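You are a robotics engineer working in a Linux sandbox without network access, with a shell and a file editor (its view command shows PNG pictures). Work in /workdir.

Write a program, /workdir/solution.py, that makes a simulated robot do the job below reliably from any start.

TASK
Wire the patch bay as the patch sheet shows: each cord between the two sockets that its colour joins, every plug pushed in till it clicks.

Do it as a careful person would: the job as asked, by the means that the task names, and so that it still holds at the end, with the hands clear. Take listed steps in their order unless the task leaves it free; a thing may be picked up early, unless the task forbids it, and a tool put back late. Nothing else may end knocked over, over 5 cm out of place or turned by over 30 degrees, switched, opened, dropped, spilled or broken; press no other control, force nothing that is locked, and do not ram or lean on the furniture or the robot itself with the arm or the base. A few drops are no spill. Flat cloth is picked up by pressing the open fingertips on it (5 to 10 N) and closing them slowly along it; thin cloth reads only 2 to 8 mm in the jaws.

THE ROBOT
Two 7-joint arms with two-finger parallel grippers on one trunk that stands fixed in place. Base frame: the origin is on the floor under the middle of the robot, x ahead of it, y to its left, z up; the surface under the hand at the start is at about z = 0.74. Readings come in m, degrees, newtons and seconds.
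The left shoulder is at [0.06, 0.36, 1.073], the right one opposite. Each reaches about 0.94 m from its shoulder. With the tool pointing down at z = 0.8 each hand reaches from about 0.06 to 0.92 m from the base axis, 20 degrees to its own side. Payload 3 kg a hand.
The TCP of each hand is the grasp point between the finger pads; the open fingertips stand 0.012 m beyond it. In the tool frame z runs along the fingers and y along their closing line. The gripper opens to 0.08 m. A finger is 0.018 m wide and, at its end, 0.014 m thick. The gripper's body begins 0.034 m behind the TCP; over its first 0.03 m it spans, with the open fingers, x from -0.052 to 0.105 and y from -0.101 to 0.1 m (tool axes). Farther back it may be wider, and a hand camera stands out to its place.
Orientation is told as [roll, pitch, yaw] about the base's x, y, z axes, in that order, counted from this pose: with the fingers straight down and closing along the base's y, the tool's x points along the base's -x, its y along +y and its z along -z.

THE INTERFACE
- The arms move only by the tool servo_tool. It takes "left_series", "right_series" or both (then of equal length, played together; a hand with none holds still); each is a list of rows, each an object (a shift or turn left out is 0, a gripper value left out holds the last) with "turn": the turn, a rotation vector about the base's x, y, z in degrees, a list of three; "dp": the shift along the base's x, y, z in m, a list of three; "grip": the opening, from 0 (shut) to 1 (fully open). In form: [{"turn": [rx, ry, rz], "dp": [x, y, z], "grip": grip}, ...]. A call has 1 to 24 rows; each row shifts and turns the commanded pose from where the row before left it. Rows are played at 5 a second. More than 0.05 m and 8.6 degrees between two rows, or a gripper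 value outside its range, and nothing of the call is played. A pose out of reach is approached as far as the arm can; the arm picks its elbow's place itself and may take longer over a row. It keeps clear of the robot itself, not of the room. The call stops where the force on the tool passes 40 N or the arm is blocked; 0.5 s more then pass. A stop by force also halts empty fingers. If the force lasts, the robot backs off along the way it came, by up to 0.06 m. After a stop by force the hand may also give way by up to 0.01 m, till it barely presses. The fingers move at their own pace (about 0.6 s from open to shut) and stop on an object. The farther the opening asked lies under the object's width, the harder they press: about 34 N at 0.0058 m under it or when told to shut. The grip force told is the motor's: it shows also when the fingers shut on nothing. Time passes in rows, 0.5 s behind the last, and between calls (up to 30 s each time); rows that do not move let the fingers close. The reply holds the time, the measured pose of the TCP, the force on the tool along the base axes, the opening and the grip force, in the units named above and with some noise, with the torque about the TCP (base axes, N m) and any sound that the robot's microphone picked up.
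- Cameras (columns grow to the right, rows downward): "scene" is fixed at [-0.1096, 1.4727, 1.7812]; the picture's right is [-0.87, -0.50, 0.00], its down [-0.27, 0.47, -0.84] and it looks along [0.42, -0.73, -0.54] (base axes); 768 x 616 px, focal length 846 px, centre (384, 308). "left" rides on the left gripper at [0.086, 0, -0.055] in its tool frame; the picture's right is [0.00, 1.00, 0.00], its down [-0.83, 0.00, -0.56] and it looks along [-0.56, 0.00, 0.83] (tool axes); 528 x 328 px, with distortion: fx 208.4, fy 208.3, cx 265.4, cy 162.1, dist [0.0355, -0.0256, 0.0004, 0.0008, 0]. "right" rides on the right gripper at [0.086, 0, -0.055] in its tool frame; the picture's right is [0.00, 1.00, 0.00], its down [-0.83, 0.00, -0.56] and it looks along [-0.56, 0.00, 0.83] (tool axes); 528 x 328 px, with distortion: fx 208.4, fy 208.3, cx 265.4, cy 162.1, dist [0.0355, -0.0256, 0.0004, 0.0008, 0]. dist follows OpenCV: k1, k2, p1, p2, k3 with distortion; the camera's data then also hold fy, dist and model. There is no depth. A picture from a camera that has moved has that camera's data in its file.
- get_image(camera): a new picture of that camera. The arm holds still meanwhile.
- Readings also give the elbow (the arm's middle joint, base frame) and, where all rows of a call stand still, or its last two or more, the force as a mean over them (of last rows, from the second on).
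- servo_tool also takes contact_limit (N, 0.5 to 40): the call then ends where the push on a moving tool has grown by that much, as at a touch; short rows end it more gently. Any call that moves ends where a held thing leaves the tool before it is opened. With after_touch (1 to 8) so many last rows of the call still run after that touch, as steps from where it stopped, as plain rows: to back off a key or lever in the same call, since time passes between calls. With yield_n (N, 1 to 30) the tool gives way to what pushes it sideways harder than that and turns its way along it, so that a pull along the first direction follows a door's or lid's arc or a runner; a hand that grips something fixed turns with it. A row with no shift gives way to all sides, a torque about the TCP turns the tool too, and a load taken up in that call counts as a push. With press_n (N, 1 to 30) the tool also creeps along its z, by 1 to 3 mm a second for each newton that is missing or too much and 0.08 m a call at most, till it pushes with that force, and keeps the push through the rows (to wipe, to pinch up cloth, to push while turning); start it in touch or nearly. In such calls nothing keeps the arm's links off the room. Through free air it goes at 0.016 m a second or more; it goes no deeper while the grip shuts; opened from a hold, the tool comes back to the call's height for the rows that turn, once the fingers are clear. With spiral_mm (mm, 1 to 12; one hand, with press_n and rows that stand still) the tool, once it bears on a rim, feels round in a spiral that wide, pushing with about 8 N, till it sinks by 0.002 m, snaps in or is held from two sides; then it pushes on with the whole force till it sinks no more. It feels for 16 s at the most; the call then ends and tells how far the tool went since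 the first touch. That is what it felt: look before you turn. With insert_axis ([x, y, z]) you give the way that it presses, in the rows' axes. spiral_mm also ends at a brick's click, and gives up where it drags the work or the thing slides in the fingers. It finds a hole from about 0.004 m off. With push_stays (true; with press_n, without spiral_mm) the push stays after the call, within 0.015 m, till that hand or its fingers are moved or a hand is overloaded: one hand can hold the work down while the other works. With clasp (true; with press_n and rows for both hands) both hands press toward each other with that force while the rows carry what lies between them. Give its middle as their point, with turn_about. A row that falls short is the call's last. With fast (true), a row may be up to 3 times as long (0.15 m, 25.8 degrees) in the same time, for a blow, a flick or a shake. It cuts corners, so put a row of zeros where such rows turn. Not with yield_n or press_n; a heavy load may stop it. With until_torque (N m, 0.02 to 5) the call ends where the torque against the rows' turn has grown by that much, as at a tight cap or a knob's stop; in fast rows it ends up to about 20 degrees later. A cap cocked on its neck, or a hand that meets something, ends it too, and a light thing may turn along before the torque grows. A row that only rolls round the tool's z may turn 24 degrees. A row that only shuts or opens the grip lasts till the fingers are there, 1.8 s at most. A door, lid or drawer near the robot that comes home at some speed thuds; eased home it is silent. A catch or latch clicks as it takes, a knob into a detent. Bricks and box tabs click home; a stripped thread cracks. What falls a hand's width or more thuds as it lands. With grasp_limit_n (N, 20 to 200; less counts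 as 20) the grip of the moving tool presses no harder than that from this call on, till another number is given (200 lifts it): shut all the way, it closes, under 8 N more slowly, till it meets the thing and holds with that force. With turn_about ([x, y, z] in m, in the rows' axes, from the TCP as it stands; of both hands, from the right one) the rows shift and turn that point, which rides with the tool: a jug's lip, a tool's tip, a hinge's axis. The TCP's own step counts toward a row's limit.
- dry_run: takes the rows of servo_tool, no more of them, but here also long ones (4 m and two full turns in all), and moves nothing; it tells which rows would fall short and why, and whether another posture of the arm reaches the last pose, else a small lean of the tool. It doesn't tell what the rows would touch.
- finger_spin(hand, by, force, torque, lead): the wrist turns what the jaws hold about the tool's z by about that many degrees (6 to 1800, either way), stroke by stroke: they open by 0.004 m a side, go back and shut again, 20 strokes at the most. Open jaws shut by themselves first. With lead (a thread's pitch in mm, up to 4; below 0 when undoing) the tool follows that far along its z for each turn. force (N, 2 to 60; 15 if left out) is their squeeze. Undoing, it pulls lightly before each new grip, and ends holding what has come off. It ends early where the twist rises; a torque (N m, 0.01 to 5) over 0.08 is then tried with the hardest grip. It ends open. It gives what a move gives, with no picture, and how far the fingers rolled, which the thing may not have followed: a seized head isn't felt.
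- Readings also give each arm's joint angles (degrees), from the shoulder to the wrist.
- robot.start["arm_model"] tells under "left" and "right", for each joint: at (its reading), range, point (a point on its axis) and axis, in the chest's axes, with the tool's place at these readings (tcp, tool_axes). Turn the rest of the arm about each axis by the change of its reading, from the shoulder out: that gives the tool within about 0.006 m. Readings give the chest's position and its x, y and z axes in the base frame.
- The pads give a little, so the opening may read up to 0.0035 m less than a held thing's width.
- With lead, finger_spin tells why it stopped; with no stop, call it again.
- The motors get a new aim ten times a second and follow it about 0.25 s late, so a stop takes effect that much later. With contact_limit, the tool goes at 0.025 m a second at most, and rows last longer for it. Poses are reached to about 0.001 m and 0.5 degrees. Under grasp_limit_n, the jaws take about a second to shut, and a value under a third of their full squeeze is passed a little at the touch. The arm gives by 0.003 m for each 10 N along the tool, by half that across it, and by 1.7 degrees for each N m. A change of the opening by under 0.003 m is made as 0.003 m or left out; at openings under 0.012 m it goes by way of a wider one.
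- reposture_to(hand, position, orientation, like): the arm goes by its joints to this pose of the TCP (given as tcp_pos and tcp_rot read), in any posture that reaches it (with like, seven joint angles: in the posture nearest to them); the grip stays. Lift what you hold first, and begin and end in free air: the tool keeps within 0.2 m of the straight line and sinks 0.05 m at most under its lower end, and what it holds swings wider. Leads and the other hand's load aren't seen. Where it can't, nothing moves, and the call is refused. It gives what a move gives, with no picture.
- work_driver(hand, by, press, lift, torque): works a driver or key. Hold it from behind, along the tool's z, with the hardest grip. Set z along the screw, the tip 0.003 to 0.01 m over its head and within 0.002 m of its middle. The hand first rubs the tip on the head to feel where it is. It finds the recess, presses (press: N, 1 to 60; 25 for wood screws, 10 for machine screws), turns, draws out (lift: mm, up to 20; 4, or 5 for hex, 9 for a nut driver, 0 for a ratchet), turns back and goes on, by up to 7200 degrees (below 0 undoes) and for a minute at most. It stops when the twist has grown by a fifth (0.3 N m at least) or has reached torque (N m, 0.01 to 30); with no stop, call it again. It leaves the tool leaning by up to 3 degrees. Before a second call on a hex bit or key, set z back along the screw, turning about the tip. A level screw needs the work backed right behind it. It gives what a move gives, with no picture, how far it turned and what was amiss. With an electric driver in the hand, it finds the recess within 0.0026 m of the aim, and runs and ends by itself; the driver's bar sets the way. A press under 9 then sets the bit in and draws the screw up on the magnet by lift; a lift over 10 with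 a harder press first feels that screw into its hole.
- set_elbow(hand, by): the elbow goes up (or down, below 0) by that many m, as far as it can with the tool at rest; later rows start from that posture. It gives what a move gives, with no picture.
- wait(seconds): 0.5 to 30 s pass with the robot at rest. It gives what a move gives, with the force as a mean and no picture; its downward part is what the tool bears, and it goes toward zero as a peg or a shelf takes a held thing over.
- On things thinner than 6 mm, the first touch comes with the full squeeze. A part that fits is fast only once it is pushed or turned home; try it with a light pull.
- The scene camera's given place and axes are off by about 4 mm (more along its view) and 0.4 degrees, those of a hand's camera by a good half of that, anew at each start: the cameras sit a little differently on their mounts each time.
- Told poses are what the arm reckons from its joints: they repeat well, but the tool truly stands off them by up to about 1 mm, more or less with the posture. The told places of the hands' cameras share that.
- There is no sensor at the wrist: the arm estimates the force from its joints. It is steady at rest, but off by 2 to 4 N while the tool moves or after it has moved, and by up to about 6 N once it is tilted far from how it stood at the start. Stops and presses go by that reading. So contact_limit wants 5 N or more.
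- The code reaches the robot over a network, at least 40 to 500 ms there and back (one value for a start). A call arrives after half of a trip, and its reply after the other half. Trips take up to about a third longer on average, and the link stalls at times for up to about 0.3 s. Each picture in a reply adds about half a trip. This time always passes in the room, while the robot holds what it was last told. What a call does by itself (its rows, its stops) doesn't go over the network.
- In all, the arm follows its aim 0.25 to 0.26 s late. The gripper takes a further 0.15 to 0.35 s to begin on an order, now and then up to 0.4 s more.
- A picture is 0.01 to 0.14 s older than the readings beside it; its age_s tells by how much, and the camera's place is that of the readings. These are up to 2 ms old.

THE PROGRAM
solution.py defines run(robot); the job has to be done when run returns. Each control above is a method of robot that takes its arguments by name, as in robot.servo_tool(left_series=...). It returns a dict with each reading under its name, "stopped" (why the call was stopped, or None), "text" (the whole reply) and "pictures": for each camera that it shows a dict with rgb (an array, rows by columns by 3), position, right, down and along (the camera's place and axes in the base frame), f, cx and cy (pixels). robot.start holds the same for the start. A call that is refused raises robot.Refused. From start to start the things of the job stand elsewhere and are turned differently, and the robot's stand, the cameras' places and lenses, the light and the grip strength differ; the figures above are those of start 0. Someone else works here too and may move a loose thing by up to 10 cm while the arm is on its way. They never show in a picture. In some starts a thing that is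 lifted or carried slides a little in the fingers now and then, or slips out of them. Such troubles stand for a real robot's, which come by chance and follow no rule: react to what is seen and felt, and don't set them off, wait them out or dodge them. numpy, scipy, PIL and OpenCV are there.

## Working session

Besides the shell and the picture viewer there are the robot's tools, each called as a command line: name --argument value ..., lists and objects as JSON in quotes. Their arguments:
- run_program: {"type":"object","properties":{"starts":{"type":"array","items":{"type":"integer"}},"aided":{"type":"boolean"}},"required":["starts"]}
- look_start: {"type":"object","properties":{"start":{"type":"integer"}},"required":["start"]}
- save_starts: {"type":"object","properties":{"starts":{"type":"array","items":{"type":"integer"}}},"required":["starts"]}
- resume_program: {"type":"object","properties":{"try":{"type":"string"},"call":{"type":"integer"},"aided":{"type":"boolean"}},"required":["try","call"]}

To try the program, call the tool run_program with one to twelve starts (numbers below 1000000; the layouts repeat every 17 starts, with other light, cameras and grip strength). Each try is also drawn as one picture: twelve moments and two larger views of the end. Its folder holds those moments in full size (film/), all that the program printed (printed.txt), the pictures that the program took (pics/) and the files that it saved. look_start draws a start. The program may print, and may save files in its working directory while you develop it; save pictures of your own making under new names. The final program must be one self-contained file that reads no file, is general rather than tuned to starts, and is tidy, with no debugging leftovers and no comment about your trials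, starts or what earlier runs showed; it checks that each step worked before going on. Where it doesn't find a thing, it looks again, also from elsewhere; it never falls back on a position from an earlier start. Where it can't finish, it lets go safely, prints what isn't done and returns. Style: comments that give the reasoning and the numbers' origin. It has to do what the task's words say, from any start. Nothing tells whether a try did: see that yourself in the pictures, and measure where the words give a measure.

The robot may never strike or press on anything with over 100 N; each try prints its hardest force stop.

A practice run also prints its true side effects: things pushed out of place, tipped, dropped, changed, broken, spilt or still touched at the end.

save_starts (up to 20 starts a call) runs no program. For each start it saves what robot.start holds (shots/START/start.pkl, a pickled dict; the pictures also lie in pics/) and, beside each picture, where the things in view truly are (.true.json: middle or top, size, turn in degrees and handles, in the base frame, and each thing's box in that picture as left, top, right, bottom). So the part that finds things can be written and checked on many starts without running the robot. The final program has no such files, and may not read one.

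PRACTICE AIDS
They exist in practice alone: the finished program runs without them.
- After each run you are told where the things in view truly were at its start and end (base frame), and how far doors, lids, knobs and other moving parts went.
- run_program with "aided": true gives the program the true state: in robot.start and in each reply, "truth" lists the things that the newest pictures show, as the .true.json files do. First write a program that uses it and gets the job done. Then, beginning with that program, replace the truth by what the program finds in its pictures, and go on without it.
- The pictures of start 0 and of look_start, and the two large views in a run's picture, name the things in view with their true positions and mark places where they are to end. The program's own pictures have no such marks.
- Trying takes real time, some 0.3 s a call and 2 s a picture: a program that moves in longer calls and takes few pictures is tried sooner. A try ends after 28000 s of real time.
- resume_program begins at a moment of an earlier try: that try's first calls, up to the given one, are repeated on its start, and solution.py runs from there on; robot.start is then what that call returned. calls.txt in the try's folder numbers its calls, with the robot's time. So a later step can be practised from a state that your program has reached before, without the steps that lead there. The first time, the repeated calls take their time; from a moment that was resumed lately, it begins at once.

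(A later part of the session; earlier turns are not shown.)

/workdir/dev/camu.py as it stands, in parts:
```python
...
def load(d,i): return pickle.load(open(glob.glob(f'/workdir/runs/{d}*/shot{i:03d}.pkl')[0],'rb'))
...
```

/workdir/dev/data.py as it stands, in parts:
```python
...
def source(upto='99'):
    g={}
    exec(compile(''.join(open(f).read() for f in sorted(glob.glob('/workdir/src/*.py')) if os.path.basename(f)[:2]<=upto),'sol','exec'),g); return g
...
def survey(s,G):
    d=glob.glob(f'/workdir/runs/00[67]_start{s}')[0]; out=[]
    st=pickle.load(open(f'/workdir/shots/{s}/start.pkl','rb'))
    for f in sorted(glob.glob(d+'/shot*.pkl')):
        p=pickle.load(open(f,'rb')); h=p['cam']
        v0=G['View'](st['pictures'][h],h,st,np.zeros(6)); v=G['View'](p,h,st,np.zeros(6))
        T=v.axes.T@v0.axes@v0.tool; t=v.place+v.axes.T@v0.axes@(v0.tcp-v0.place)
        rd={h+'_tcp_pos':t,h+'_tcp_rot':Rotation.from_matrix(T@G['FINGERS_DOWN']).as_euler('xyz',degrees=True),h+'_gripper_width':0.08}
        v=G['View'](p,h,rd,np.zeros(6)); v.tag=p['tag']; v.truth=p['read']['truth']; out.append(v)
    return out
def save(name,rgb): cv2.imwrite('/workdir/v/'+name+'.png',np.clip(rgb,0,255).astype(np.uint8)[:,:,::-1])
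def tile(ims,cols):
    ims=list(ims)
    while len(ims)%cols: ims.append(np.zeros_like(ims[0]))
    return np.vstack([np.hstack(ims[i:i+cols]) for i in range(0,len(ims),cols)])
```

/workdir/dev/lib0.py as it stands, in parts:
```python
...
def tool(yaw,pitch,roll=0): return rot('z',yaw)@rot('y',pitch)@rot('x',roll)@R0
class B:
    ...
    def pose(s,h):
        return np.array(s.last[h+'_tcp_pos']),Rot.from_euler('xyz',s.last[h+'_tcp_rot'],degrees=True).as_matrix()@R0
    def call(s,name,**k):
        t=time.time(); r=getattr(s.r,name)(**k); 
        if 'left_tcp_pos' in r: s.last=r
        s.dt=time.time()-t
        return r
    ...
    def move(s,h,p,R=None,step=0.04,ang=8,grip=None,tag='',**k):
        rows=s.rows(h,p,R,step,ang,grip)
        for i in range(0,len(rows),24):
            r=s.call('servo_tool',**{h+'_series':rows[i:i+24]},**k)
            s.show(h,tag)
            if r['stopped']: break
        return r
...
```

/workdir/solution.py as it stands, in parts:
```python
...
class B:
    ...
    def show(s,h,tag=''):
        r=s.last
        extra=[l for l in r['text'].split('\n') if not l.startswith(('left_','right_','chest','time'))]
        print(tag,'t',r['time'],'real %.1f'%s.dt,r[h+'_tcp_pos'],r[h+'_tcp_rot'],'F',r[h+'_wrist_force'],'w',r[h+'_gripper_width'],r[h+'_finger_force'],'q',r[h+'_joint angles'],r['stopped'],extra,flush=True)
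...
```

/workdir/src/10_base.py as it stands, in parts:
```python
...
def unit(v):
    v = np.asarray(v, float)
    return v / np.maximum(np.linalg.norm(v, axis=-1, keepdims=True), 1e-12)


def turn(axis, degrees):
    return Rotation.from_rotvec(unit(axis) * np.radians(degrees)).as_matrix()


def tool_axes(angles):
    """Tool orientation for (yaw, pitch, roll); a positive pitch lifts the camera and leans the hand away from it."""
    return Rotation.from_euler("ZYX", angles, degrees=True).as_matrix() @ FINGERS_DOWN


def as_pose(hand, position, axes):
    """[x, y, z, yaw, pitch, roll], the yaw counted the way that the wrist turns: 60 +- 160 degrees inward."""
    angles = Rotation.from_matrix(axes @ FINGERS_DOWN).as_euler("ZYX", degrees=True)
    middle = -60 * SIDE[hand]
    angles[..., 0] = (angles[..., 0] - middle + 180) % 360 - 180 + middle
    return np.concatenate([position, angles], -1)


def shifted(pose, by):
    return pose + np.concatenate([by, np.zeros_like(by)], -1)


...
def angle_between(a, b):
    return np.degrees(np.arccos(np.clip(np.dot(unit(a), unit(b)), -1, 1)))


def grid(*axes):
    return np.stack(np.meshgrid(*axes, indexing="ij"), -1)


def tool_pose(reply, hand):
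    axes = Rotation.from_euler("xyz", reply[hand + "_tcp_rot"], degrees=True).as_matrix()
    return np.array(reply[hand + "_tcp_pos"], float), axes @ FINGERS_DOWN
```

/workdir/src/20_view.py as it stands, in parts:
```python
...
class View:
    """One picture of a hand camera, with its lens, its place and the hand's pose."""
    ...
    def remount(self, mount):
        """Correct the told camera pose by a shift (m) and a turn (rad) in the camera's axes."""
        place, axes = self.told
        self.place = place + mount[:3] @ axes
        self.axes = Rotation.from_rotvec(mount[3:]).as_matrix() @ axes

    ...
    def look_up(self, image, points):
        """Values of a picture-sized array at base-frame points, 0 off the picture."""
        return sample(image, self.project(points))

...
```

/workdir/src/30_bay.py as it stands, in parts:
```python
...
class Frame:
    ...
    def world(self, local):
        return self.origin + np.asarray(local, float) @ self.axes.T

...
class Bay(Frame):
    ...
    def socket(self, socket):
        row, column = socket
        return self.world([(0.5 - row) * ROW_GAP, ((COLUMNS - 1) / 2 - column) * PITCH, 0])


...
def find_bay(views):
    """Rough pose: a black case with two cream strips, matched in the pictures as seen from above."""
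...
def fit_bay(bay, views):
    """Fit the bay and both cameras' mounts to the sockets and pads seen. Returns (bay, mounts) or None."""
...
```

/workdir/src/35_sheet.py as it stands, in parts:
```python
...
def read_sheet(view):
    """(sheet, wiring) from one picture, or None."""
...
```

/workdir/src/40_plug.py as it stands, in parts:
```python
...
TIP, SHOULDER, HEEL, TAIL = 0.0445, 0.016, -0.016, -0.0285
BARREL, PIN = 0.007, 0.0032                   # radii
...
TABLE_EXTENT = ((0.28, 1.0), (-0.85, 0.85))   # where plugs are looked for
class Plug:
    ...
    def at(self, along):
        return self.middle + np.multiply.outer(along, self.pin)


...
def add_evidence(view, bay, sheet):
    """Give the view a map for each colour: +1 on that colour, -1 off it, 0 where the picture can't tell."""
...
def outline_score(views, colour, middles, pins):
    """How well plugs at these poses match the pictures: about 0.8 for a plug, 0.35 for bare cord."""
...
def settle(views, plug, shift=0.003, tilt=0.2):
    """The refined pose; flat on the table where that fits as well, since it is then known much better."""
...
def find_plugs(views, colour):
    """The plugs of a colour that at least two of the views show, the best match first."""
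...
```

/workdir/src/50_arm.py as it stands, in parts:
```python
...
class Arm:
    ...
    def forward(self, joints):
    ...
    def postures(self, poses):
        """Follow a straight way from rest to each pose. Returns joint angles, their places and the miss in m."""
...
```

```bash
cd /workdir && cat > dev/e6.py <<'E'
def run(robot):
    b=B(robot); b.show=lambda *a:None
    x=[0.582,0.632,0.682][int(round(robot.start['left_tcp_pos'][0]*1e4))%1] 
    b.move('right',[0.35,-0.55,1.15],tool(0,0))
    import json
    bx={3:0.682,8:0.632}.get(0,None)
    out=[]
    for x in (0.582,0.682):
      for y in (-0.1,0.05,0.2):
        line=''
        for yaw in (-65,-45,-25,0):
            b.move('left',[x-0.1,y,1.0],tool(0,10),step=0.05,ang=8.5)
            r=b.call('reposture_to',hand='left',position=[x-0.1,y,0.95],orientation=[0,10,0],like=[15,10,15,125,0,55,25])
            b.move('left',[x,y,0.90],tool(yaw,-42),step=0.05,ang=8.5)
            r=b.move('left',[x,y,0.85],tool(yaw,-42),step=0.02)
            p,R=b.pose('left'); e=np.linalg.norm(p-[x,y,0.85])*1e3; a=np.linalg.norm(Rot.from_matrix(R@tool(yaw,-42).T).as_rotvec(degrees=True))
            print(x,y,yaw,np.round(r['left_joint angles']).astype(int).tolist(),'%.1f %.1f'%(e,a),r['stopped'] or '',np.round(r['left_wrist_force']).tolist(),flush=True)
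    print(robot.dry_run(left_series=[{'dp':[-0.1,0,0.1]},{'dp':[0.6,0,0]},{'dp':[-0.6,0,0]},{'turn':[0,0,170]}]))
E
cat dev/lib0.py dev/e6.py > solution.py
```

```text
(no output)
```

run_program --starts '[3]' --aided true

```text
start 3: the program ran to its end; ended at 176 s after 98 calls; force stops 0; side effects: none; picture: runs/008_start3/film.png
truly, at the start (base frame, m): green patch cord middle [0.703, 0.161, 0.744]; green cord plug middle [0.579, 0.139, 0.747], turned -114.0 degrees; green cord plug middle [0.596, 0.178, 0.747], turned -114.0 degrees; red patch cord middle [0.69, 0.292, 0.743]; red cord plug middle [0.575, 0.237, 0.747], turned -74.0 degrees; red cord plug middle [0.563, 0.277, 0.747], turned 107.0 degrees; white patch cord middle [0.654, 0.388, 0.743]; white cord plug middle [0.528, 0.364, 0.747], turned 92.0 degrees; white cord plug middle [0.527, 0.406, 0.747], turned -89.0 degrees; blue patch cord middle [0.632, -0.269, 0.743]; blue cord plug middle [0.523, -0.301, 0.747], turned -63.0 degrees; blue cord plug middle [0.504, -0.264, 0.747], turned 117.0 degrees; orange patch cord middle [0.768, -0.425, 0.743]; orange cord plug middle [0.64, -0.419, 0.747], turned -102.0 degrees; orange cord plug middle [0.649, -0.378, 0.747], turned 79.0 degrees; yellow patch cord middle [0.657, -0.422, 0.744]
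truly, at the end (base frame, m): green patch cord middle [0.703, 0.161, 0.744]; green cord plug middle [0.579, 0.139, 0.747], turned -114.0 degrees; green cord plug middle [0.596, 0.178, 0.747], turned -114.0 degrees; red patch cord middle [0.69, 0.292, 0.743]; red cord plug middle [0.575, 0.237, 0.747], turned -74.0 degrees; red cord plug middle [0.563, 0.277, 0.747], turned 107.0 degrees; white patch cord middle [0.654, 0.388, 0.743]; white cord plug middle [0.528, 0.364, 0.747], turned 92.0 degrees; white cord plug middle [0.527, 0.406, 0.747], turned -89.0 degrees; blue patch cord middle [0.632, -0.269, 0.743]; blue cord plug middle [0.523, -0.301, 0.747], turned -63.0 degrees; blue cord plug middle [0.504, -0.264, 0.747], turned 117.0 degrees; orange patch cord middle [0.768, -0.425, 0.743]; orange cord plug middle [0.64, -0.419, 0.747], turned -102.0 degrees; orange cord plug middle [0.649, -0.378, 0.747], turned 79.0 degrees; yellow patch cord middle [0.657, -0.422, 0.744]
742], [0.627, 0.164, 0.747], [0.609, 0.125, 0.747]], 'top_z': 0.747}, {'name': 'green cord plug', 'centre': [0.579, 0.139, 0.747], 'size': [0.014, 0.014, 0.073], 'yaw': -114.0, 'tilt': 90, 'foot_top_z': [0.74, 0.754]}, {'name': 'green cord plug', 'centre': [0.596, 0.178, 0.747], 'size': [0.014, 0.014, 0.073], 'yaw': -114.0, 'tilt': 90, 'foot_top_z': [0.739, 0.755]}, {'name': 'red patch cord', 'centre': [0.69, 0.292, 0.743], 'corners': [[0.772, 0.299, 0.742], [0.766, 0.326, 0.742], [0.595, 0.287, 0.747], [0.607, 0.246, 0.747]], 'top_z': 0.747}, {'name': 'red cord plug', 'centre': [0.575, 0.237, 0.747], 'size': [0.014, 0.014, 0.073], 'yaw': -74.0, 'tilt': 90, 'foot_top_z': [0.74, 0.754]}, {'name': 'red cord plug', 'centre': [0.563, 0.277, 0.747], 'size': [0.014, 0.014, 0.073], 'yaw': 107.0, 'tilt':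 90, 'foot_top_z': [0.74, 0.754]}, {'name': 'white patch cord', 'centre': [0.654, 0.388, 0.743], 'corners': [[0.735, 0.379, 0.742], [0.734, 0.405, 0.742], [0.561, 0.407, 0.747], [0.562, 0.365, 0.747]], 'top_z': 0.747}, {'name': 'white cord plug', 'centre': [0.528, 0.364, 0.747], 'size': [0.014, 0.014, 0.073], 'yaw': 92.0, 'tilt': 90, 'foot_top_z': [0.74, 0.754]}, {'name': 'white cord plug', 'centre': [0.527, 0.406, 0.747], 'size': [0.014, 0.014, 0.073], 'yaw': -89.0, 'tilt': 90, 'foot_top_z': [0.74, 0.754]}, {'name': 'blue patch cord', 'centre': [0.632, -0.269, 0.743], 'corners': [[0.714, -0.268, 0.742], [0.533, -0.249, 0.747], [0.552, -0.286, 0.747], [0.702, -0.302, 0.742]], 'top_z': 0.747}, {'name': 'blue cord plug', 'centre': [0.523, -0.301, 0.747], 'size': [0.014, 0.014, 0.073], 'yaw': -63.0, 'tilt': 90, 'foot_top_z': [0.74, 0.754]}, {'name': 'blue cord plug', 'centre': [0.504, -0.264, 0.747], 'size': [0.014, 0.014, 0.073], 'yaw': 117.0, 'tilt': 90, 'foot_top_z': [0.74, 0.755]}, {'name': 'orange patch cord', 'centre': [0.768, -0.425, 0.743], 'corners': [[0.849, -0.426, 0.742], [0.681, -0.385, 0.747], [0.673, -0.426, 0.747], [0.842, -0.455, 0.742]], 'top_z': 0.747}, {'name': 'orange cord plug', 'centre': [0.64, -0.419, 0.747], 'size': [0.014, 0.014, 0.073], 'yaw': -102.0, 'tilt': 90, 'foot_top_z': [0.74, 0.754]}, {'name': 'orange cord plug', 'centre': [0.649, -0.378, 0.747], 'size': [0.014, 0.014, 0.073], 'yaw': 79.0, 'tilt': 90, 'foot_top_z': [0.74, 0.754]}, {'name': 'yellow patch cord', 'centre': [0.657, -0.422, 0.744], 'corners': [[0.737, -0.434, 0.747], [0.576, -0.371, 0.747], [0.563, -0.41, 0.747], [0.726, -0.462, 0.744]], 'top_z': 0.747}], 'pictures': {}}
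```

```bash
cd /workdir && cut -c1-700 runs/008_start3/printed.txt
```

```text
0.582 -0.1 -65 [5, 46, 35, 116, -12, -10, -29] 1.1 0.3  [0.0, -0.0, 2.0]
0.582 -0.1 -45 [42, 40, -6, 116, -22, -19, 18] 0.2 0.3  [-0.0, -0.0, -1.0]
0.582 -0.1 -25 [74, 47, -41, 113, -41, -16, 72] 0.9 0.4  [1.0, 0.0, 1.0]
0.582 -0.1 0 [65, 40, -26, 106, -63, 16, 107] 1.1 0.2  [1.0, 0.0, 1.0]
0.582 0.05 -65 [-26, 46, 58, 132, 26, -11, -81] 0.8 0.4  [-1.0, 1.0, 1.0]
0.582 0.05 -45 [2, 34, 25, 135, -9, -25, -17] 0.8 0.2  [-0.0, 0.0, 1.0]
0.582 0.05 -25 [70, 42, -47, 132, -35, -32, 55] 0.2 0.2  [-1.0, -1.0, 1.0]
0.582 0.05 0 [-18, 38, 52, 124, -114, 43, 118] 0.5 0.1  [0.0, 0.0, 0.0]
0.582 0.2 -65 [-10, 21, 24, 132, 86, 24, -133] 0.6 0.4  [-0.0, 0.0, 1.0]
0.582 0.2 -45 [-3, 21, 21, 130, 118, 14, -145] 0.7 0.4  [0.0, 0.0, 0.0]
0.582 0.2 -25 [-9, 27, 24, 147, 0, -32, -16] 8.1 0.4  [-0.0, 1.0, 0.0]
0.582 0.2 0 [69, 38, -50, 146, -10, -31, 47] 1.0 0.5  [-0.0, 0.0, 1.0]
0.682 -0.1 -65 [4, 55, 36, 96, -3, 3, -44] 1.7 0.2  [-1.0, 0.0, 0.0]
0.682 -0.1 -45 [24, 49, 13, 98, -9, -8, -7] 0.8 0.2  [-0.0, -1.0, 1.0]
0.682 -0.1 -25 [50, 50, -19, 97, -22, -6, 41] 1.4 0.3  [-0.0, -0.0, 1.0]
0.682 -0.1 0 [60, 51, -29, 92, -38, 13, 82] 0.8 0.3  [1.0, 1.0, -0.0]
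0.682 0.05 -65 [-17, 49, 46, 113, 22, 2, -77] 1.1 0.1  [0.0, 1.0, 1.0]
0.682 0.05 -45 [-5, 44, 32, 117, 2, -13, -35] 1.3 0.1  [-0.0, 1.0, 0.0]
0.682 0.05 -25 [33, 40, -10, 117, -11, -19, 16] 0.6 0.6  [-0.0, 0.0, 1.0]
0.682 0.05 0 [64, 47, -44, 113, -39, -7, 80] 0.4 0.1  [0.0, 0.0, 1.0]
0.682 0.2 -65 [-30, 40, 45, 118, 45, 14, -106] 1.3 0.4  [-1.0, -1.0, 1.0]
0.682 0.2 -45 [-35, 46, 52, 125, 25, -11, -74] 1.0 0.4  [-0.0, -0.0, 2.0]
0.682 0.2 -25 [-8, 36, 22, 128, -2, -23, -18] 0.2 0.1  [-0.0, 0.0, 1.0]
0.682 0.2 0 [58, 48, -52, 124, -42, -25, 75] 1.0 0.3  [1.0, -0.0, 2.0]
{'stopped': None, 'text': 'left hand would fall short: row 2, 3, 4 (row 2: the arm is stretched; short by 0.215 m and 0.0 degrees; another posture of the arm reaches the last pose)', 'left hand would fall short': 'row 2, 3, 4 (row 2: the arm is stretched; short by 0.215 m and 0.0 degrees; another posture of the arm reaches the last pose)', 'truth': [{'name': 'green patch cord', 'centre': [0.703, 0.161, 0.744], 'corners': [[0.783, 0.163, 0.742], [0.777, 0.189, 0.742], [0.627, 0.164, 0.747], [0.609, 0.125, 0.747]], 'top_z': 0.747}, {'name': 'green cord plug', 'centre': [0.579, 0.139, 0.747], 'size': [0.014, 0.014, 0.073], 'yaw': -114.0, 'tilt': 90, 'foot_top_z': [0.74, 0.754]}, {'name': 'green
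```

```bash
cd /workdir && df -h . | tail -1 && cat >> src/50_arm.py <<'E'

    def strain(self, poses):
        """0 for an easy pose, growing near the joints' limits, infinite where out of reach."""
        joints, points, miss = self.postures(poses)
        margin = np.minimum(joints - self.low, self.high - joints)
        margin[:, 3] = np.minimum(margin[:, 3], joints[:, 3] - 35)        # the elbow is straight at 27 degrees
        cost = (np.maximum(1 - margin / 25, 0) ** 2).sum(1) * 4 + (joints[:, 4] / 100) ** 2
        return np.where((miss < 0.003) & (points[:, 4, 2] > BAY_TOP + 0.085), cost, np.inf)    # the wrist's bulk


def box(x, y, z, tilt=0):
    """A part of the hand from its extents in the tool frame; each has its mirror image in y."""
    low, high = np.array([x, y, z]).T
    return (low + high) / 2, (high - low) / 2, turn([0, 1, 0], tilt)


def hand_boxes(opening):
    """The fingertips first. From the data sheet, and from touching the table at several tilts."""
    gap = opening / 2
    return [box((-0.009, 0.009), (gap, gap + 0.0145), (-0.008, 0.012)),
            box((-0.0095, 0.0095), (gap + 0.005, gap + 0.021), (-0.018, -0.008)),
            box((-0.0105, 0.0105), (gap + 0.008, gap + 0.027), (-0.036, -0.018)),
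            box((-0.02, 0.02), (0, 0.102), (-0.1, -0.034)),                       # body
            box((-0.052, 0), (0, 0.035), (-0.1, -0.045)),                         # the block opposite the camera
            box((0.081, 0.105), (0, 0.013), (-0.078, -0.053), tilt=-34),          # camera
            box((0, 0.09), (0, 0.013), (-0.11, -0.075)),                          # its bracket
            box((-0.046, 0.046), (0, 0.046), (-0.26, -0.1))]                      # wrist


def in_tool(poses, points):
    """Coordinates of every point in the tool frame of every pose."""
    return ((points - poses[:, None, :3]) @ tool_axes(poses[:, 3:])).astype(np.float32)


def distances(local, boxes):
    """Distance of tool-frame points from the nearest of the boxes."""
    local = np.stack([local[..., 0], np.abs(local[..., 1]), local[..., 2]], -1)
    nearest = np.full(local.shape[:-1], np.inf, np.float32)
    for middle, half, axes in boxes:
        beyond = np.abs((local - middle.astype(np.float32)) @ axes.astype(np.float32)) - half.astype(np.float32)
        np.maximum(beyond, 0, out=beyond)
        np.minimum(nearest, np.einsum("...i,...i", beyond, beyond), out=nearest)
    return np.sqrt(nearest)


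def lowest_point(poses, boxes):
    corners = np.concatenate([middle + (grid(*[(-1, 1)] * 3).reshape(-1, 3) * half) @ axes.T
                              for middle, half, axes in boxes])
    corners = np.r_[corners, corners * [1, -1, 1]]
    return poses[:, 2] + (tool_axes(poses[:, 3:])[:, 2] @ corners.T).min(1)


class Room:
    """Rigid things that the hand must keep off, and loose ones that it had better not brush."""

    def __init__(self, bay, sheet, seated, loose, cords):
        case = grid(np.linspace(-1, 1, 14), np.linspace(-1, 1, 38), [0]).reshape(-1, 3) * [*BAY_HALF, 0]
        rim = case[(np.abs(case[:, :2]) > BAY_HALF - 1e-4).any(1)]
        face = grid([0], np.linspace(-1, 1, 22) * SHEET_HALF_WIDTH, np.linspace(*SHEET_SPAN, 16)).reshape(-1, 3)
        brackets = [(x, y * (BAY_HALF[1] + 0.01), -0.04) for x in (-0.012, 0.012) for y in (1, -1)]
        gland = [(BAY_HALF[0] + x, -0.135, -0.025) for x in (0.01, 0.03)]         # where the bay's own cable leaves
        parts = [(bay.world(np.r_[case, rim - 0.015 * UP, rim - 0.03 * UP]), 0), (sheet.world(face), 0.012),
                 (bay.world(brackets), 0.012), (bay.world(gland), 0.018)]
        parts += [(bay.socket(s) + np.outer(np.arange(0.005, 0.04, 0.008), UP), BARREL) for s in seated]
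        self.rigid = np.concatenate([points for points, _ in parts])
        self.radii = np.concatenate([np.full(len(points), radius) for points, radius in parts])
        # A seated plug's cord rises straight at first, whether or not the pictures caught it.
        risers = [bay.socket(s) + np.outer(np.arange(0.045, 0.1, 0.005), UP) for s in seated]
        self.soft = np.concatenate([np.zeros((0, 3)), *risers, *cords.values()])
        self.loose, self.cords = loose, cords

    def clearance(self, poses, opening):
        """Least distance of the hand from anything rigid; the fingertips may go down to the table."""
        boxes = hand_boxes(opening)
        near = np.linalg.norm(self.rigid - poses[:, :3].mean(0), axis=1) < 0.25 + np.ptp(poses[:, :3], axis=0).max()
        gaps = distances(in_tool(poses, self.rigid[near]), boxes) - self.radii[near]
        return np.minimum(gaps.min(1, initial=1), lowest_point(poses, boxes[1:]) - TABLE)

    def brushing(self, poses, opening, besides=None):
        """A cost for the cords and loose plugs that the hand would push aside."""
        boxes = hand_boxes(opening)
        soft = self.soft[np.linalg.norm(self.soft - poses[:, :3].mean(0), axis=1) < 0.25]
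        cost = np.zeros(len(poses))
        if besides:
            soft = soft[off_axis(soft, besides) > 0.012]
        cost += 0.3 * np.sqrt((distances(in_tool(poses, soft), boxes) < 0.003).sum(1))
        for plug in self.loose:
            if not besides or np.linalg.norm(plug.middle - besides.middle) > 0.008:
                gaps = distances(in_tool(poses, plug.at(np.linspace(HEEL, TIP, 9))), boxes)
                cost += np.maximum(np.r_[[BARREL] * 5, [PIN] * 4] + 0.002 - gaps, 0).max(1) / 0.002
        return cost
E
cat >> src/40_plug.py <<'E'


def off_axis(points, plug):
    """Distance of points from the plug's axis, between its tail and its tip."""
    along = np.clip((points - plug.middle) @ plug.pin, TAIL, TIP)
    return np.linalg.norm(points - plug.at(along), axis=1)


def trace_cords(first, second):
    """{colour: points in space, about 5 mm apart}: each pixel is put at the lowest height where both views agree."""
    heights = TABLE + np.arange(0, 0.27, 0.002)
    cords = {}
    for colour in COLOURS:
        pixels = np.argwhere(first.evidence[colour][::2, ::2] > 0.3)[:, ::-1] * 2
        if len(pixels) == 0:
            continue
        pixels = pixels[::1 + len(pixels) // 1500]
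        rays = first.rays(pixels)
        rays = rays[rays[:, 2] < -0.4]
        points = first.place + rays[:, None] * ((heights - first.place[2]) / rays[:, 2:])[..., None]
        agree = second.look_up(second.evidence[colour], points) > 0.2
        begun = np.cumsum(agree, 1) > 0
        run = agree & (np.cumsum(begun & ~agree, 1) == 0)
        found = (run.sum(1) > 0) & (run.sum(1) < 25)          # a long run: the cord lies along the baseline
        points = (points * run[..., None]).sum(1)[found] / run.sum(1)[found, None]
        for axis, (low, high) in enumerate(TABLE_EXTENT):
            points = points[(points[:, axis] > low) & (points[:, axis] < high)]
        cords[colour] = points[np.unique(np.round(points / 0.005), axis=0, return_index=True)[1]]
    return cords
E
cat > dev/t7.py <<'E'
from data import *
import time
G=source(); globals().update({k:v for k,v in G.items() if not k.startswith('__')})
fits=pickle.load(open('dev/fits.pkl','rb'))
PAL=dict(red=(255,60,60),orange=(255,150,0),yellow=(255,255,0),green=(0,255,0),blue=(80,120,255),white=(255,255,255))
ims=[]
for s in (3,9,10,16):
    V=survey(s,G)
    for v in V: v.remount(fits[s][2][v.hand])
    bay=Bay(*fits[s][0],fits[s][1]); sheet=(read_sheet(V[4]) or read_sheet(V[5]))[0]
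    for v in V[:4]: add_evidence(v,bay,sheet)
    im=np.zeros((450,700,3),np.uint8); t=time.time()
    for a,b in ((0,2),(1,3)):
        for c,P in trace_cords(V[a],V[b]).items():
            for p in P:
                cv2.circle(im,(int(350-p[1]*500),int((0.9-p[0])*500)),1,PAL[c],-1); cv2.circle(im,(int(350-p[1]*500),int(445-(p[2]-0.74)*500)),1,PAL[c],-1)
            print(c,len(P),end=' ')
    print(time.time()-t); ims.append(im)
save('m',tile(ims,2))
E
python dev/t7.py
```

```text
/dev/vda        252G  1.7G   80G   3% /
red 192 orange 0 green 141 white 109 orange 152 yellow 207 blue 182 white 12 0.073638916015625
red 199 orange 0 green 151 white 147 orange 147 yellow 217 blue 269 white 15 0.051995038986206055
red 125 orange 0 green 184 white 91 red 0 orange 152 yellow 171 blue 132 white 10 0.03616690635681152
red 171 orange 0 green 169 white 173 orange 197 yellow 190 blue 188 white 30 0.03519797325134277
```

View /workdir/v/m.png

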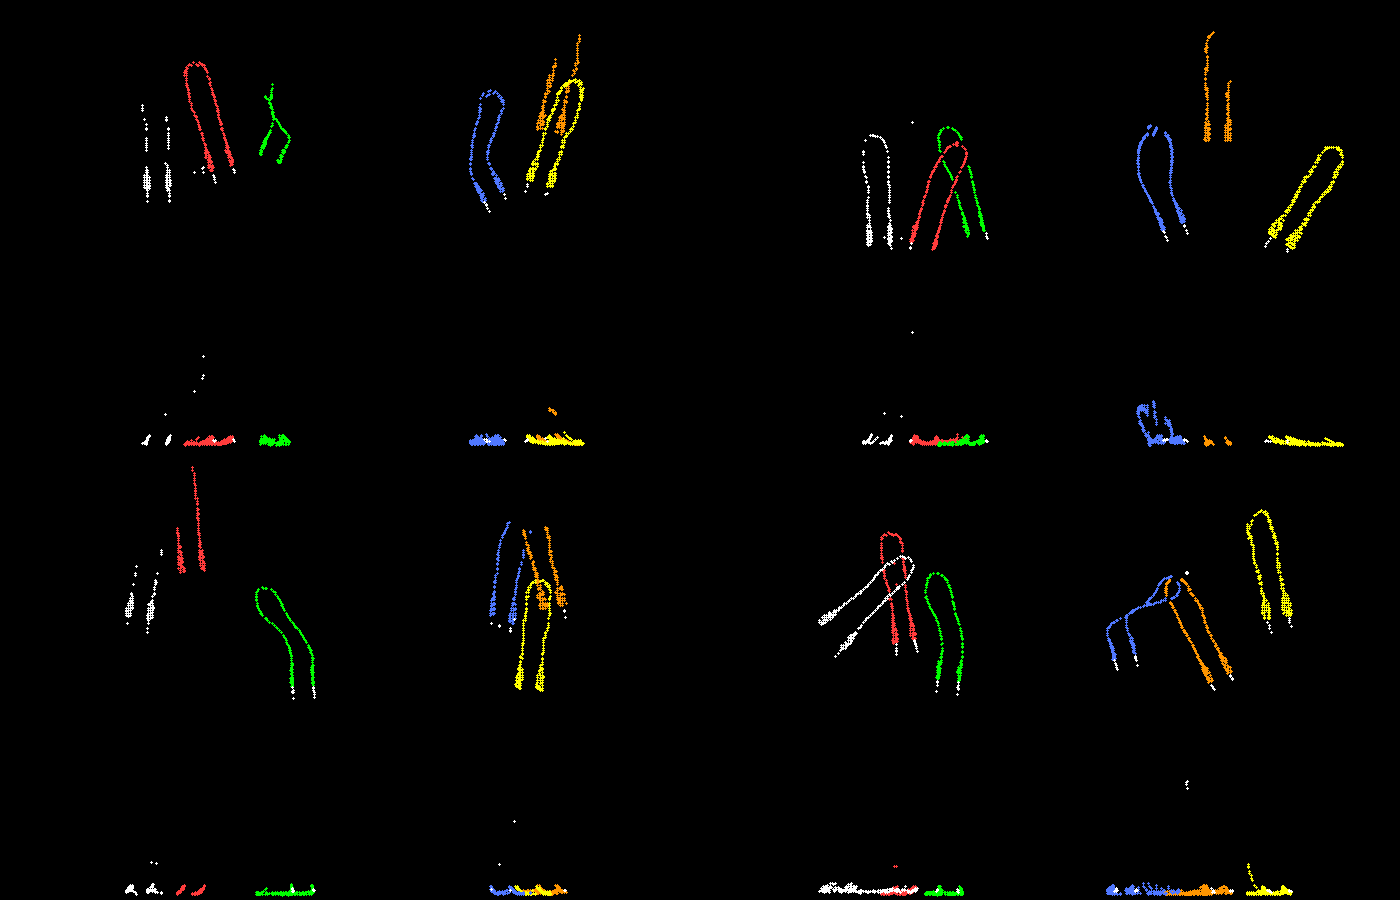

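```bash
cd /workdir && cat > src/60_plan.py <<'E'


# ---------------------------------------------------------------------------
# Planning grasps, insertions and places to lay a cord
# ---------------------------------------------------------------------------
# A plug is taken with the hand leaning over its cord, so that the pin slants out between the fingertips
# towards the camera. Stood upright over a socket, the hand then leans by that same slant.

SLANTS = (30, 36, 40.5, 44, 50, 57, 70, 90, 110)      # between the fingers and the pin, degrees
GRIP_AT = -0.011              # far back on the barrel, which keeps the camera high over the bay
OPENINGS = (0.028, 0.021)     # round a 0.014 barrel; the narrow one fits between close neighbours
STAND_OFF = 0.055             # where the last look is taken before the fingers go down


class Plan:
    def __init__(self, hand, pose, cost, **details):
        self.hand, self.pose, self.cost = hand, pose, cost
        self.__dict__.update(details)


def cheapest(plans):
    return min((p for p in plans if p and np.isfinite(p.cost)), key=lambda p: p.cost, default=None)


def tightness(clearance):
    return np.where(clearance < 0.002, np.inf, (np.maximum(0.014 - clearance, 0) / 0.008) ** 2)


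def in_hand(pose, plug):
    axes = tool_axes(pose[3:])
    return Plug(plug.colour, (plug.middle - pose[:3]) @ axes, plug.pin @ axes)


def slant_of(held):
    return np.degrees(np.arctan2(held.pin[0], held.pin[2]))


def holding(held, middles, yaws, rise):
    """Hand poses that put the held plug's middle at the given places, its pin `rise` degrees above straight down."""
    angles = np.stack([yaws, np.full(np.shape(yaws), rise - slant_of(held)), np.zeros(np.shape(yaws))], -1)
    return np.concatenate([middles - tool_axes(angles) @ held.middle, angles], -1)


def wrist_range(hand, yaws):
    middle = -60 * SIDE[hand]
    return (np.asarray(yaws, float) - middle + 180) % 360 - 180 + middle


def caught_cords(room, plug, poses, opening):
    """Per pose: how many points of foreign cord lie under or between the fingertips, and whose they mostly are."""
    jaws = [box((-0.012, 0.012), (0, opening / 2 + 0.0145), (-0.012, 0.02))]
    counts = {None: np.full(len(poses), 0.5)}
    for colour, points in room.cords.items():
        gap = off_axis(points, plug)
        foreign = points[(gap < 0.04) & (gap > (0.012 if colour in (plug.colour, "white") else 0.004))]
        counts[colour] = (distances(in_tool(poses, foreign), jaws) < 0.001).sum(1)
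    table = np.array(list(counts.values()))
    return table[1:].sum(0), [list(counts)[i] for i in table.argmax(0)]


def plan_grasps(room, hand, arm, plug):
    """The best grasp at each slant."""
    top = unit(UP - plug.pin[2] * plug.pin + 1e-6)
    outs, axes, slants = [], [], []
    for roll, slant in itertools.product(range(0, 360, 15), SLANTS):
        out = turn(plug.pin, roll) @ top
        sine, cosine = np.sin(np.radians(slant)), np.cos(np.radians(slant))
        x, z = sine * plug.pin + cosine * out, cosine * plug.pin - sine * out
        if z[2] < -0.6 and out[2] > -0.2 and abs(np.cross(z, x)[2]) < 0.55:
            outs.append(out), axes.append(np.c_[x, np.cross(z, x), z]), slants.append(slant)
    if not outs:
        return []
    outs, slants = np.array(outs), np.array(slants)
    # Taken square on, the pads lie evenly about the TCP; slanted, they reach further forward.
    on_axis = as_pose(hand, plug.at(np.where(slants < 65, GRIP_AT, -0.003)), np.array(axes))
    plans = []
    for opening in OPENINGS:
        # The fingertips stay 0.7 mm over the table, which leaves the plug's axis up to 9 mm beyond the TCP.
        sunk = TABLE + 0.0007 - lowest_point(on_axis, hand_boxes(opening)[:1])
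        offset = np.maximum(sunk / np.maximum(outs[:, 2], 0.05), 0.003)
        poses = shifted(on_axis, offset[:, None] * outs)
        way = [shifted(poses, step * outs) for step in (0, 0.02, STAND_OFF)] + [shifted(poses, STAND_OFF * outs + 0.05 * UP)]
        caught, whose = caught_cords(room, plug, poses, opening)
        cost = (tightness(np.min([room.clearance(p, opening) for p in way], 0)) + arm.strain(poses)
                + room.brushing(poses, opening, plug) + 0.5 * room.brushing(way[2], opening, plug)
                + np.where(offset < 0.0105, 0, np.inf) + 0.7 * caught + (poses[:, 5] / 25) ** 2
                + 0.8 * (opening != OPENINGS[0]))
        plans += [Plan(hand, poses[i], cost[i], plug=plug, out=outs[i], opening=opening, slant=slants[i],
                       blocker=whose[i] if caught[i] > 3 else None) for i in range(len(poses))]
    return [best for slant in SLANTS if (best := cheapest(p for p in plans if p.slant == slant))]


def plan_insertion(room, hand, arm, held, mouth, preference=None):
    """The hand's best pose with the held plug seated; `preference` adds a cost for each pose."""
    yaws = wrist_range(hand, np.arange(-135, 136, 7.5))
    poses = holding(held, mouth + SHOULDER * UP, yaws, 0)
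    above = shifted(poses, 0.05 * UP)
    cost = (tightness(np.minimum(room.clearance(poses, OPENINGS[1]), room.clearance(above, OPENINGS[1])))
            + arm.strain(poses) + room.brushing(poses, OPENINGS[1]) + 0.5 * room.brushing(above, OPENINGS[1])
            + (slant_of(held) / 45) ** 4)         # the more the hand leans, the more a push twists the plug in the pads
    if preference:
        cost += preference(poses)
    return cheapest(Plan(hand, pose, c) for pose, c in zip(poses, cost))


def usual_hold(colour):
    """A plug in the hand as it comes from a slanted grasp on the table."""
    slant = np.radians(SLANTS[2])
    pin, out = np.array([np.sin(slant), 0, np.cos(slant)]), np.array([np.cos(slant), 0, -np.sin(slant)])
    return Plug(colour, -GRIP_AT * pin - 0.0084 * out, pin)


def plan_rest(room, arms, carrier, held, receiver, clutter, extra):
    """Where to lay a cord so that `receiver` can take it slanted; `extra` adds a cost for each (place, pin direction)."""
    spots = grid(np.arange(0.38, 0.63, 0.04), np.arange(-0.55, 0.56, 0.05), np.arange(-120, 121, 30)).reshape(-1, 3)
    middles = np.c_[spots[:, :2], np.full(len(spots), LYING)]
    pins = -np.c_[np.cos(np.radians(spots[:, 2])), np.sin(np.radians(spots[:, 2])), np.zeros(len(spots))]
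    cost = extra(middles, pins)
    # The cord trails about 0.24 m behind the plug, within 0.07 m to either side.
    for points, weight in ((clutter, 0.5), (room.rigid[::3], 1.0)):
        along = ((points - middles[:, None]) * pins[:, None]).sum(2)
        aside = ((points - middles[:, None]) * np.cross(UP, pins)[:, None]).sum(2)
        cost += weight * np.sqrt(((along < 0.07) & (along > -0.24) & (np.abs(aside) < 0.07)).sum(1))
        cost += weight * np.sqrt(((np.abs(along) < 0.06) & (np.abs(aside) < 0.04)).sum(1)) * 3
    tail_end = middles - 0.26 * pins
    cost += 60 * np.maximum(TABLE_EXTENT[0][0] + 0.1 - tail_end[:, 0], 0) + 30 * np.maximum(np.abs(tail_end[:, 1]) - 0.6, 0)
    lay = holding(held, middles, wrist_range(carrier, spots[:, 2]), 90)
    take = holding(usual_hold(held.colour), middles, wrist_range(receiver, spots[:, 2]), 90)
    cost += arms[carrier].strain(lay) + 2 * arms[receiver].strain(take)
    best = np.argsort(cost)[:60]
    for poses in (lay, take):
        cost[best] += tightness(room.clearance(poses[best], OPENINGS[0]) - 0.0015)
    return cheapest(Plan(carrier, lay[i], cost[i], middle=middles[i], pin=pins[i]) for i in best)


def working_order(wiring):
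    """[(colour, socket)]. The hand needs room on one side of a socket, so the back row is filled from the middle
    outward, and a front plug goes in as soon as no back socket between its cord's ends is still to be filled."""
    cords = sorted(((colour, *sorted(ends)) for colour, ends in wiring.items()),
                   key=lambda cord: (cord[1][0], abs(cord[1][1] - (COLUMNS - 1) / 2), cord[1][1]))
    order, waiting = [], []
    for done, cord in enumerate(cords, 1):
        order.append(cord[:2])
        waiting.append(cord)
        for colour, first, second in list(waiting):
            low, high = sorted((first[1], second[1]))
            if not any(row == BACK and low < column < high for _, (row, column), _ in cords[done:]):
                order.append((colour, second))
                waiting.remove((colour, first, second))
    return order
E
cat > src/70_rig.py <<'E'


# ---------------------------------------------------------------------------
# Moving
# ---------------------------------------------------------------------------

class Setback(Exception):
    """A step did not work; the job looks again and has another go."""


FULL_OPENING = 0.08
TOUCH = 10                    # N: safely over the 2 to 6 N by which the force reading drifts
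FREE_HEIGHT = 1.03            # TCP height that clears the sheet (1.005) and the cords' arches (1.0)


class Rig:
    """The robot, with its latest reading."""

    def __init__(self, robot):
        self.robot, self.reading = robot, robot.start
        self.arms = {hand: Arm(robot.start, hand) for hand in SIDE}
        self.mounts = {hand: np.zeros(6) for hand in SIDE}
        self.sounds = ""

    def call(self, control, **arguments):
        self.reading = getattr(self.robot, control)(**arguments)
        self.sounds += str(self.reading.get("heard", ""))
        return self.reading

    def pose(self, hand):
        return as_pose(hand, *tool_pose(self.reading, hand))

    def width(self, hand):
        return self.reading[hand + "_gripper_width"]

    def picture(self, hand):
        picture = self.robot.get_image(camera=hand)["pictures"][hand]
        return View(picture, hand, self.reading, self.mounts[hand])

    def rows(self, hand, way, step):
        """Rows through the poses of `way`; yaw, pitch and roll change evenly, so the wrist never takes the long way."""
        rows, here = [], self.pose(hand)
        for goal in way:
            degrees = np.linalg.norm(goal[3:] - here[3:])
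            count = int(np.ceil(max(np.linalg.norm(goal[:3] - here[:3]) / step, degrees / min(300 * step, 7.5), 1)))
            poses = np.linspace(here, goal, count + 1)
            axes = tool_axes(poses[:, 3:])
            turns = Rotation.from_matrix(axes[1:] @ axes[:-1].transpose(0, 2, 1)).as_rotvec(degrees=True)
            rows += [{"dp": dp.tolist(), "turn": t.tolist()} for dp, t in zip(np.diff(poses[:, :3], axis=0), turns)]
            here = goal
        return rows

    def servo(self, hand, way, step=0.04, opening=None, **options):
        """Play a way; returns why it was stopped, or None."""
        rows = self.rows(hand, way, step)
        if opening is not None:
            rows[0]["grip"] = opening / FULL_OPENING
        for first in range(0, len(rows), 24):
            if stopped := self.call("servo_tool", **{hand + "_series": rows[first:first + 24]}, **options)["stopped"]:
                return stopped
        return None

    def miss(self, hand, goal):
        """How far the hand is from a pose, a degree counting as 1 mm (as it does at a held plug's tip)."""
        here = self.pose(hand)
        turned = Rotation.from_matrix(tool_axes(here[3:]) @ tool_axes(goal[3:]).T).magnitude()
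        return max(np.linalg.norm(here[:3] - goal[:3]), np.degrees(turned) / 1000)

    def move(self, hand, *way, within=0.004, **options):
        """Go along a way that ought to be free."""
        stopped = self.servo(hand, way, **options)
        for _ in range(2):
            if not stopped and self.miss(hand, way[-1]) > within:
                stopped = self.servo(hand, way[-1:], step=0.02)
        if stopped or self.miss(hand, way[-1]) > within + 0.002:
            raise Setback(f"the {hand} hand did not arrive ({stopped or 'out of reach'})")

    def reaches(self, hand, way):
        rows = self.rows(hand, way, 0.1)
        return "fall short" not in self.robot.dry_run(**{hand + "_series": rows[:24]})["text"]

    def set_opening(self, hand, opening):
        self.call("servo_tool", **{hand + "_series": [{"grip": opening / FULL_OPENING}]})

    def rise(self, hand, height):
        """Up to a height, the hand righting itself on the way so that the elbow doesn't fold up."""
        pose = self.pose(hand)
        if pose[2] < height - 0.005:
            goal = np.r_[pose[:2], height, pose[3], np.clip(pose[4], -15, 25), 0]
            self.servo(hand, [goal], step=0.03)

    def travel(self, hand, goal, **options):
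        """To a pose by way of the free height."""
        self.rise(hand, FREE_HEIGHT)
        if goal[2] > FREE_HEIGHT - 0.005:
            return self.move(hand, goal, **options)
        over = np.r_[goal[:2], FREE_HEIGHT, goal[3], np.clip(goal[4], -25, 35), goal[5]]
        return self.move(hand, over, goal, **options)

    def unwind(self, hand):
        """With an empty hand: back to the plain posture, if the elbow or the wrist have crept round."""
        pose = self.pose(hand)
        joints = self.arms[hand].postures(pose[None])[0][0]
        if np.abs(joints - self.reading[hand + "_joint angles"]).max() > 20:
            self.rise(hand, FREE_HEIGHT + 0.06)               # the tool may sink 0.05 m on the way
            pose = self.pose(hand)
            try:
                self.call("reposture_to", hand=hand, position=pose[:3].tolist(), orientation=pose[:2:-1].tolist(),
                          like=joints.tolist())
            except self.robot.Refused:
                pass                                          # the posture in hand will do, if less well

    def park(self, hand):
        goal = np.array([0.36, 0.55 * SIDE[hand], 1.15, 0, 0, 0])
        if self.miss(hand, goal) > 0.02:
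            self.travel(hand, goal, within=0.02, step=0.048)
            self.unwind(hand)

    def other(self, hand):
        return "left" if hand == "right" else "right"

    def look_from(self, hand, camera, pitch, yaw=0):
        """A picture from a place of the camera; pitched less, and so looking further ahead, if that is out of reach."""
        for tilt in pitch - np.arange(0, 41, 10):
            angles = np.array([yaw, tilt, 0])
            pose = np.r_[camera - tool_axes(angles) @ CAMERA_AT, angles]
            if self.arms[hand].strain(pose[None])[0] < 3:
                break
        self.rise(hand, min(FREE_HEIGHT, pose[2]))
        self.servo(hand, [pose], step=0.048, opening=FULL_OPENING)
        return self.picture(hand)
E
cat > src/80_job.py <<'E'


# ---------------------------------------------------------------------------
# The job
# ---------------------------------------------------------------------------

EYE_HEIGHT = 1.12             # of a camera that looks down on the cords, its fingers at the free height
HANG_HEIGHT = 1.16            # TCP height at which a cord's free plug hangs clear of the bay
HELD_WIDTH = (0.0105, 0.0155)  # the jaws on a barrel: 0.014 less the pads' give
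REGRASP_COST = 6              # what laying a cord down and taking it again is worth avoiding


class Job:
    def __init__(self, robot):
        self.rig = Rig(robot)
        self.bay = self.sheet = self.wiring = None
        self.seated = {}          # socket: colour
        self.last_seen = {}       # colour: where to look first for its loose plugs
        self.clutter = {}         # colour: points of that cord when it was last in view
        self.held = None          # (hand, the plug in the tool frame)

    # -- Looking --------------------------------------------------------------

    def survey(self):
        """Find the bay, calibrate the cameras on it, read the sheet and see where the cords lie."""
        rig = self.rig
        sides = {hand: [rig.look_from(hand, [0.56, 0.42 * s, EYE_HEIGHT], 30)] for hand, s in SIDE.items()}
        for hand, s in SIDE.items():
            sides[hand].append(rig.look_from(hand, [0.56, 0.18 * s, EYE_HEIGHT], 20))
        views = [view for pair in sides.values() for view in pair]
        readings = []
        for attempt, (hand, s) in itertools.product(range(3), SIDE.items()):
            rough = find_bay(views)
            x, y = rough.origin[:2] if rough else (0.65, 0.1 * s * attempt)
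            rig.park(rig.other(hand))
            x -= 0.04 * attempt
            views.append(rig.look_from(hand, [x - 0.03, y + 0.14 * s, 1.09], 0, yaw=-70 * s))
            views.append(rig.look_from(hand, [x - 0.04, y + 0.02 * s, 1.09], 15, yaw=-20 * s))
            if len(readings) < 2:
                readings.append(rig.look_from(hand, [x - 0.06, y + 0.04 * s * attempt, 1.16], -20))
            if hand == "right" and rough and (fit := fit_bay(rough, views)):
                self.bay, rig.mounts = fit
                break
        else:
            raise Setback("the patch bay was not found")
        self.read_wiring(readings)
        for pair in sides.values():
            for view in pair:
                add_evidence(view, self.bay, self.sheet)
            self.take_stock(pair)

    def read_wiring(self, views):
        """Two pictures have to agree on the wiring."""
        found = []
        shifts = iter([(0, 0.12), (0, -0.12), (-0.08, 0), (0.05, 0.05), (-0.08, 0.25), (-0.08, -0.25)])
        while True:
            if views:
                view = views.pop()
                view.remount(self.rig.mounts[view.hand])
            elif shift := next(shifts, None):
                camera = np.r_[self.bay.origin[:2] + shift - [0.06, 0], 1.16]
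                view = self.rig.look_from(self.clear_for(camera), camera, -25)
            else:
                raise Setback("the patch sheet could not be read")
            if reading := read_sheet(view):
                if reading[1] in found:
                    self.sheet, self.wiring = reading
                    return
                found.append(reading[1])

    def clear_for(self, point, hand=None):
        """The hand for work at a point; the other one gets out of its way."""
        hand = hand or ("left" if point[1] > 0 else "right")
        self.rig.park(self.rig.other(hand))
        return hand

    def take_stock(self, views):
        """The loose plugs and the cords that the views show."""
        loose = []
        for colour in self.wiring:
            plugs = [p for p in find_plugs(views, colour) if not any(self.sits_in(p, s) for s in self.seated)]
            plugs = plugs[:2 - list(self.seated.values()).count(colour)]
            if plugs:
                self.last_seen[colour] = np.mean([p.middle for p in plugs if p.score > plugs[0].score - 0.3], 0)
            loose += plugs
        cords = trace_cords(*views[:2])
        for colour, points in cords.items():
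            if any(p.colour == colour for p in loose):
                self.clutter[colour] = points
        return Room(self.bay, self.sheet, self.seated, loose, cords)

    def sits_in(self, plug, socket):
        return np.linalg.norm(plug.middle - self.bay.socket(socket) - SHOULDER * UP) < 0.015

    def look_at(self, point, hand=None):
        """Two pictures from above, 0.16 m apart and askew, so that cords along x and along y both get a depth."""
        hand = self.clear_for(point, hand)
        views = []
        for dx, dy in ((-0.08, -0.065), (0.01, 0.065)):
            camera = np.array([np.clip(point[0], 0.44, 0.64) + dx, point[1] + dy * SIDE[hand], EYE_HEIGHT])
            # The camera looks 34 degrees ahead of the fingers; the point should show a little over the middle.
            ahead = np.degrees(np.arctan2(point[0] - camera[0], EYE_HEIGHT - TABLE))
            views.append(self.rig.look_from(hand, camera, np.clip(26 - ahead, 0, 30)))
            add_evidence(views[-1], self.bay, self.sheet)
        return views

    def locate(self, colour, hand=None):
        """(views, room, loose plugs of that colour): first where they were last seen, then all over the table."""
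        x, y, _ = self.bay.origin
        search = [(x - 0.1, y + 0.1), (x - 0.1, y - 0.1), (0.5, 0.4), (0.5, -0.4), (0.7, 0.45), (0.7, -0.45),
                  (0.38, 0.1), (0.38, -0.1), (x + 0.08, y)]
        places = ([self.last_seen[colour]] if colour in self.last_seen else []) + [np.array(p) for p in search]
        for place in places:
            for _ in range(2):
                views = self.look_at(place, hand if place is places[0] else None)
                room = self.take_stock(views)
                plugs = [p for p in room.loose if p.colour == colour]
                if any(p.score > 0.55 for p in plugs):
                    return views, room, [p for p in plugs if p.score > 0.55]
                if not plugs:
                    break
                place = plugs[0].middle + [0.03, 0.02, 0]     # a doubtful match: look again, a little from the side
        raise Setback(f"no loose {colour} plug was found")

    # -- Deciding -------------------------------------------------------------

    def partner(self, colour, socket):
        return next(s for s in self.wiring[colour] if s != socket)

    def untwisted(self, grasp, socket, plugs):
        """A cost for insertion poses that would twist the cord, which is set in a U between its plugs."""
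        plug = grasp.plug
        partner = self.partner(plug.colour, socket)
        others = [p for p in plugs if p is not plug]
        if partner in self.seated or not others:
            return lambda poses: 0.5 * ((poses[:, 3] - grasp.pose[3]) / 90) ** 2
        bend = unit(np.cross(np.cross(plug.pin, others[0].middle - plug.middle), plug.pin)) @ tool_axes(grasp.pose[3:])
        wanted = unit(self.bay.socket(partner) - self.bay.socket(socket) - 0.05 * self.bay.axes[:, 0])
        return lambda poses: 1 - tool_axes(poses[:, 3:]) @ bend @ wanted

    def best_hand(self, room, colour, socket):
        """The insertion that is easiest with a plug in the usual hold."""
        return cheapest(plan_insertion(room, hand, arm, usual_hold(colour), self.bay.socket(socket))
                        for hand, arm in self.rig.arms.items())

    def choose(self, room, plugs, socket, may_regrasp):
        """A grasp with its insertion, or without one if the cord had better be laid down and taken again."""
        grasps = [grasp for plug in plugs for hand, arm in self.rig.arms.items()
                  for grasp in plan_grasps(room, hand, arm, plug)]
        options = []
        for grasp in grasps:
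            if grasp.slant < 65:
                preference = self.untwisted(grasp, socket, plugs)
                insertion = plan_insertion(room, grasp.hand, self.rig.arms[grasp.hand], in_hand(grasp.pose, grasp.plug),
                                           self.bay.socket(socket), preference)
                if insertion:
                    options.append(Plan(grasp.hand, grasp.pose, grasp.cost + insertion.cost, grasp=grasp, insertion=insertion))
        ideal = self.best_hand(room, plugs[0].colour, socket)
        if ideal and (may_regrasp or not options):
            options += [Plan(g.hand, g.pose, g.cost + ideal.cost + REGRASP_COST + abs(g.slant - 90) / 50, grasp=g,
                             insertion=None) for g in grasps]
        if not (choice := cheapest(options)):
            raise Setback(f"there is no room to take a {plugs[0].colour} plug")
        return choice.grasp, choice.insertion

    # -- Handling -------------------------------------------------------------

    def pick(self, grasp, views, room):
        """Take a plug, after a last look from close by."""
        rig, hand = self.rig, self.clear_for(None, grasp.hand)
        rig.travel(hand, shifted(grasp.pose, STAND_OFF * grasp.out), opening=grasp.opening, step=0.035)
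        close = rig.picture(hand)
        add_evidence(close, self.bay, self.sheet)
        plug = settle(views + [close], grasp.plug, 0.0015, 0.05)
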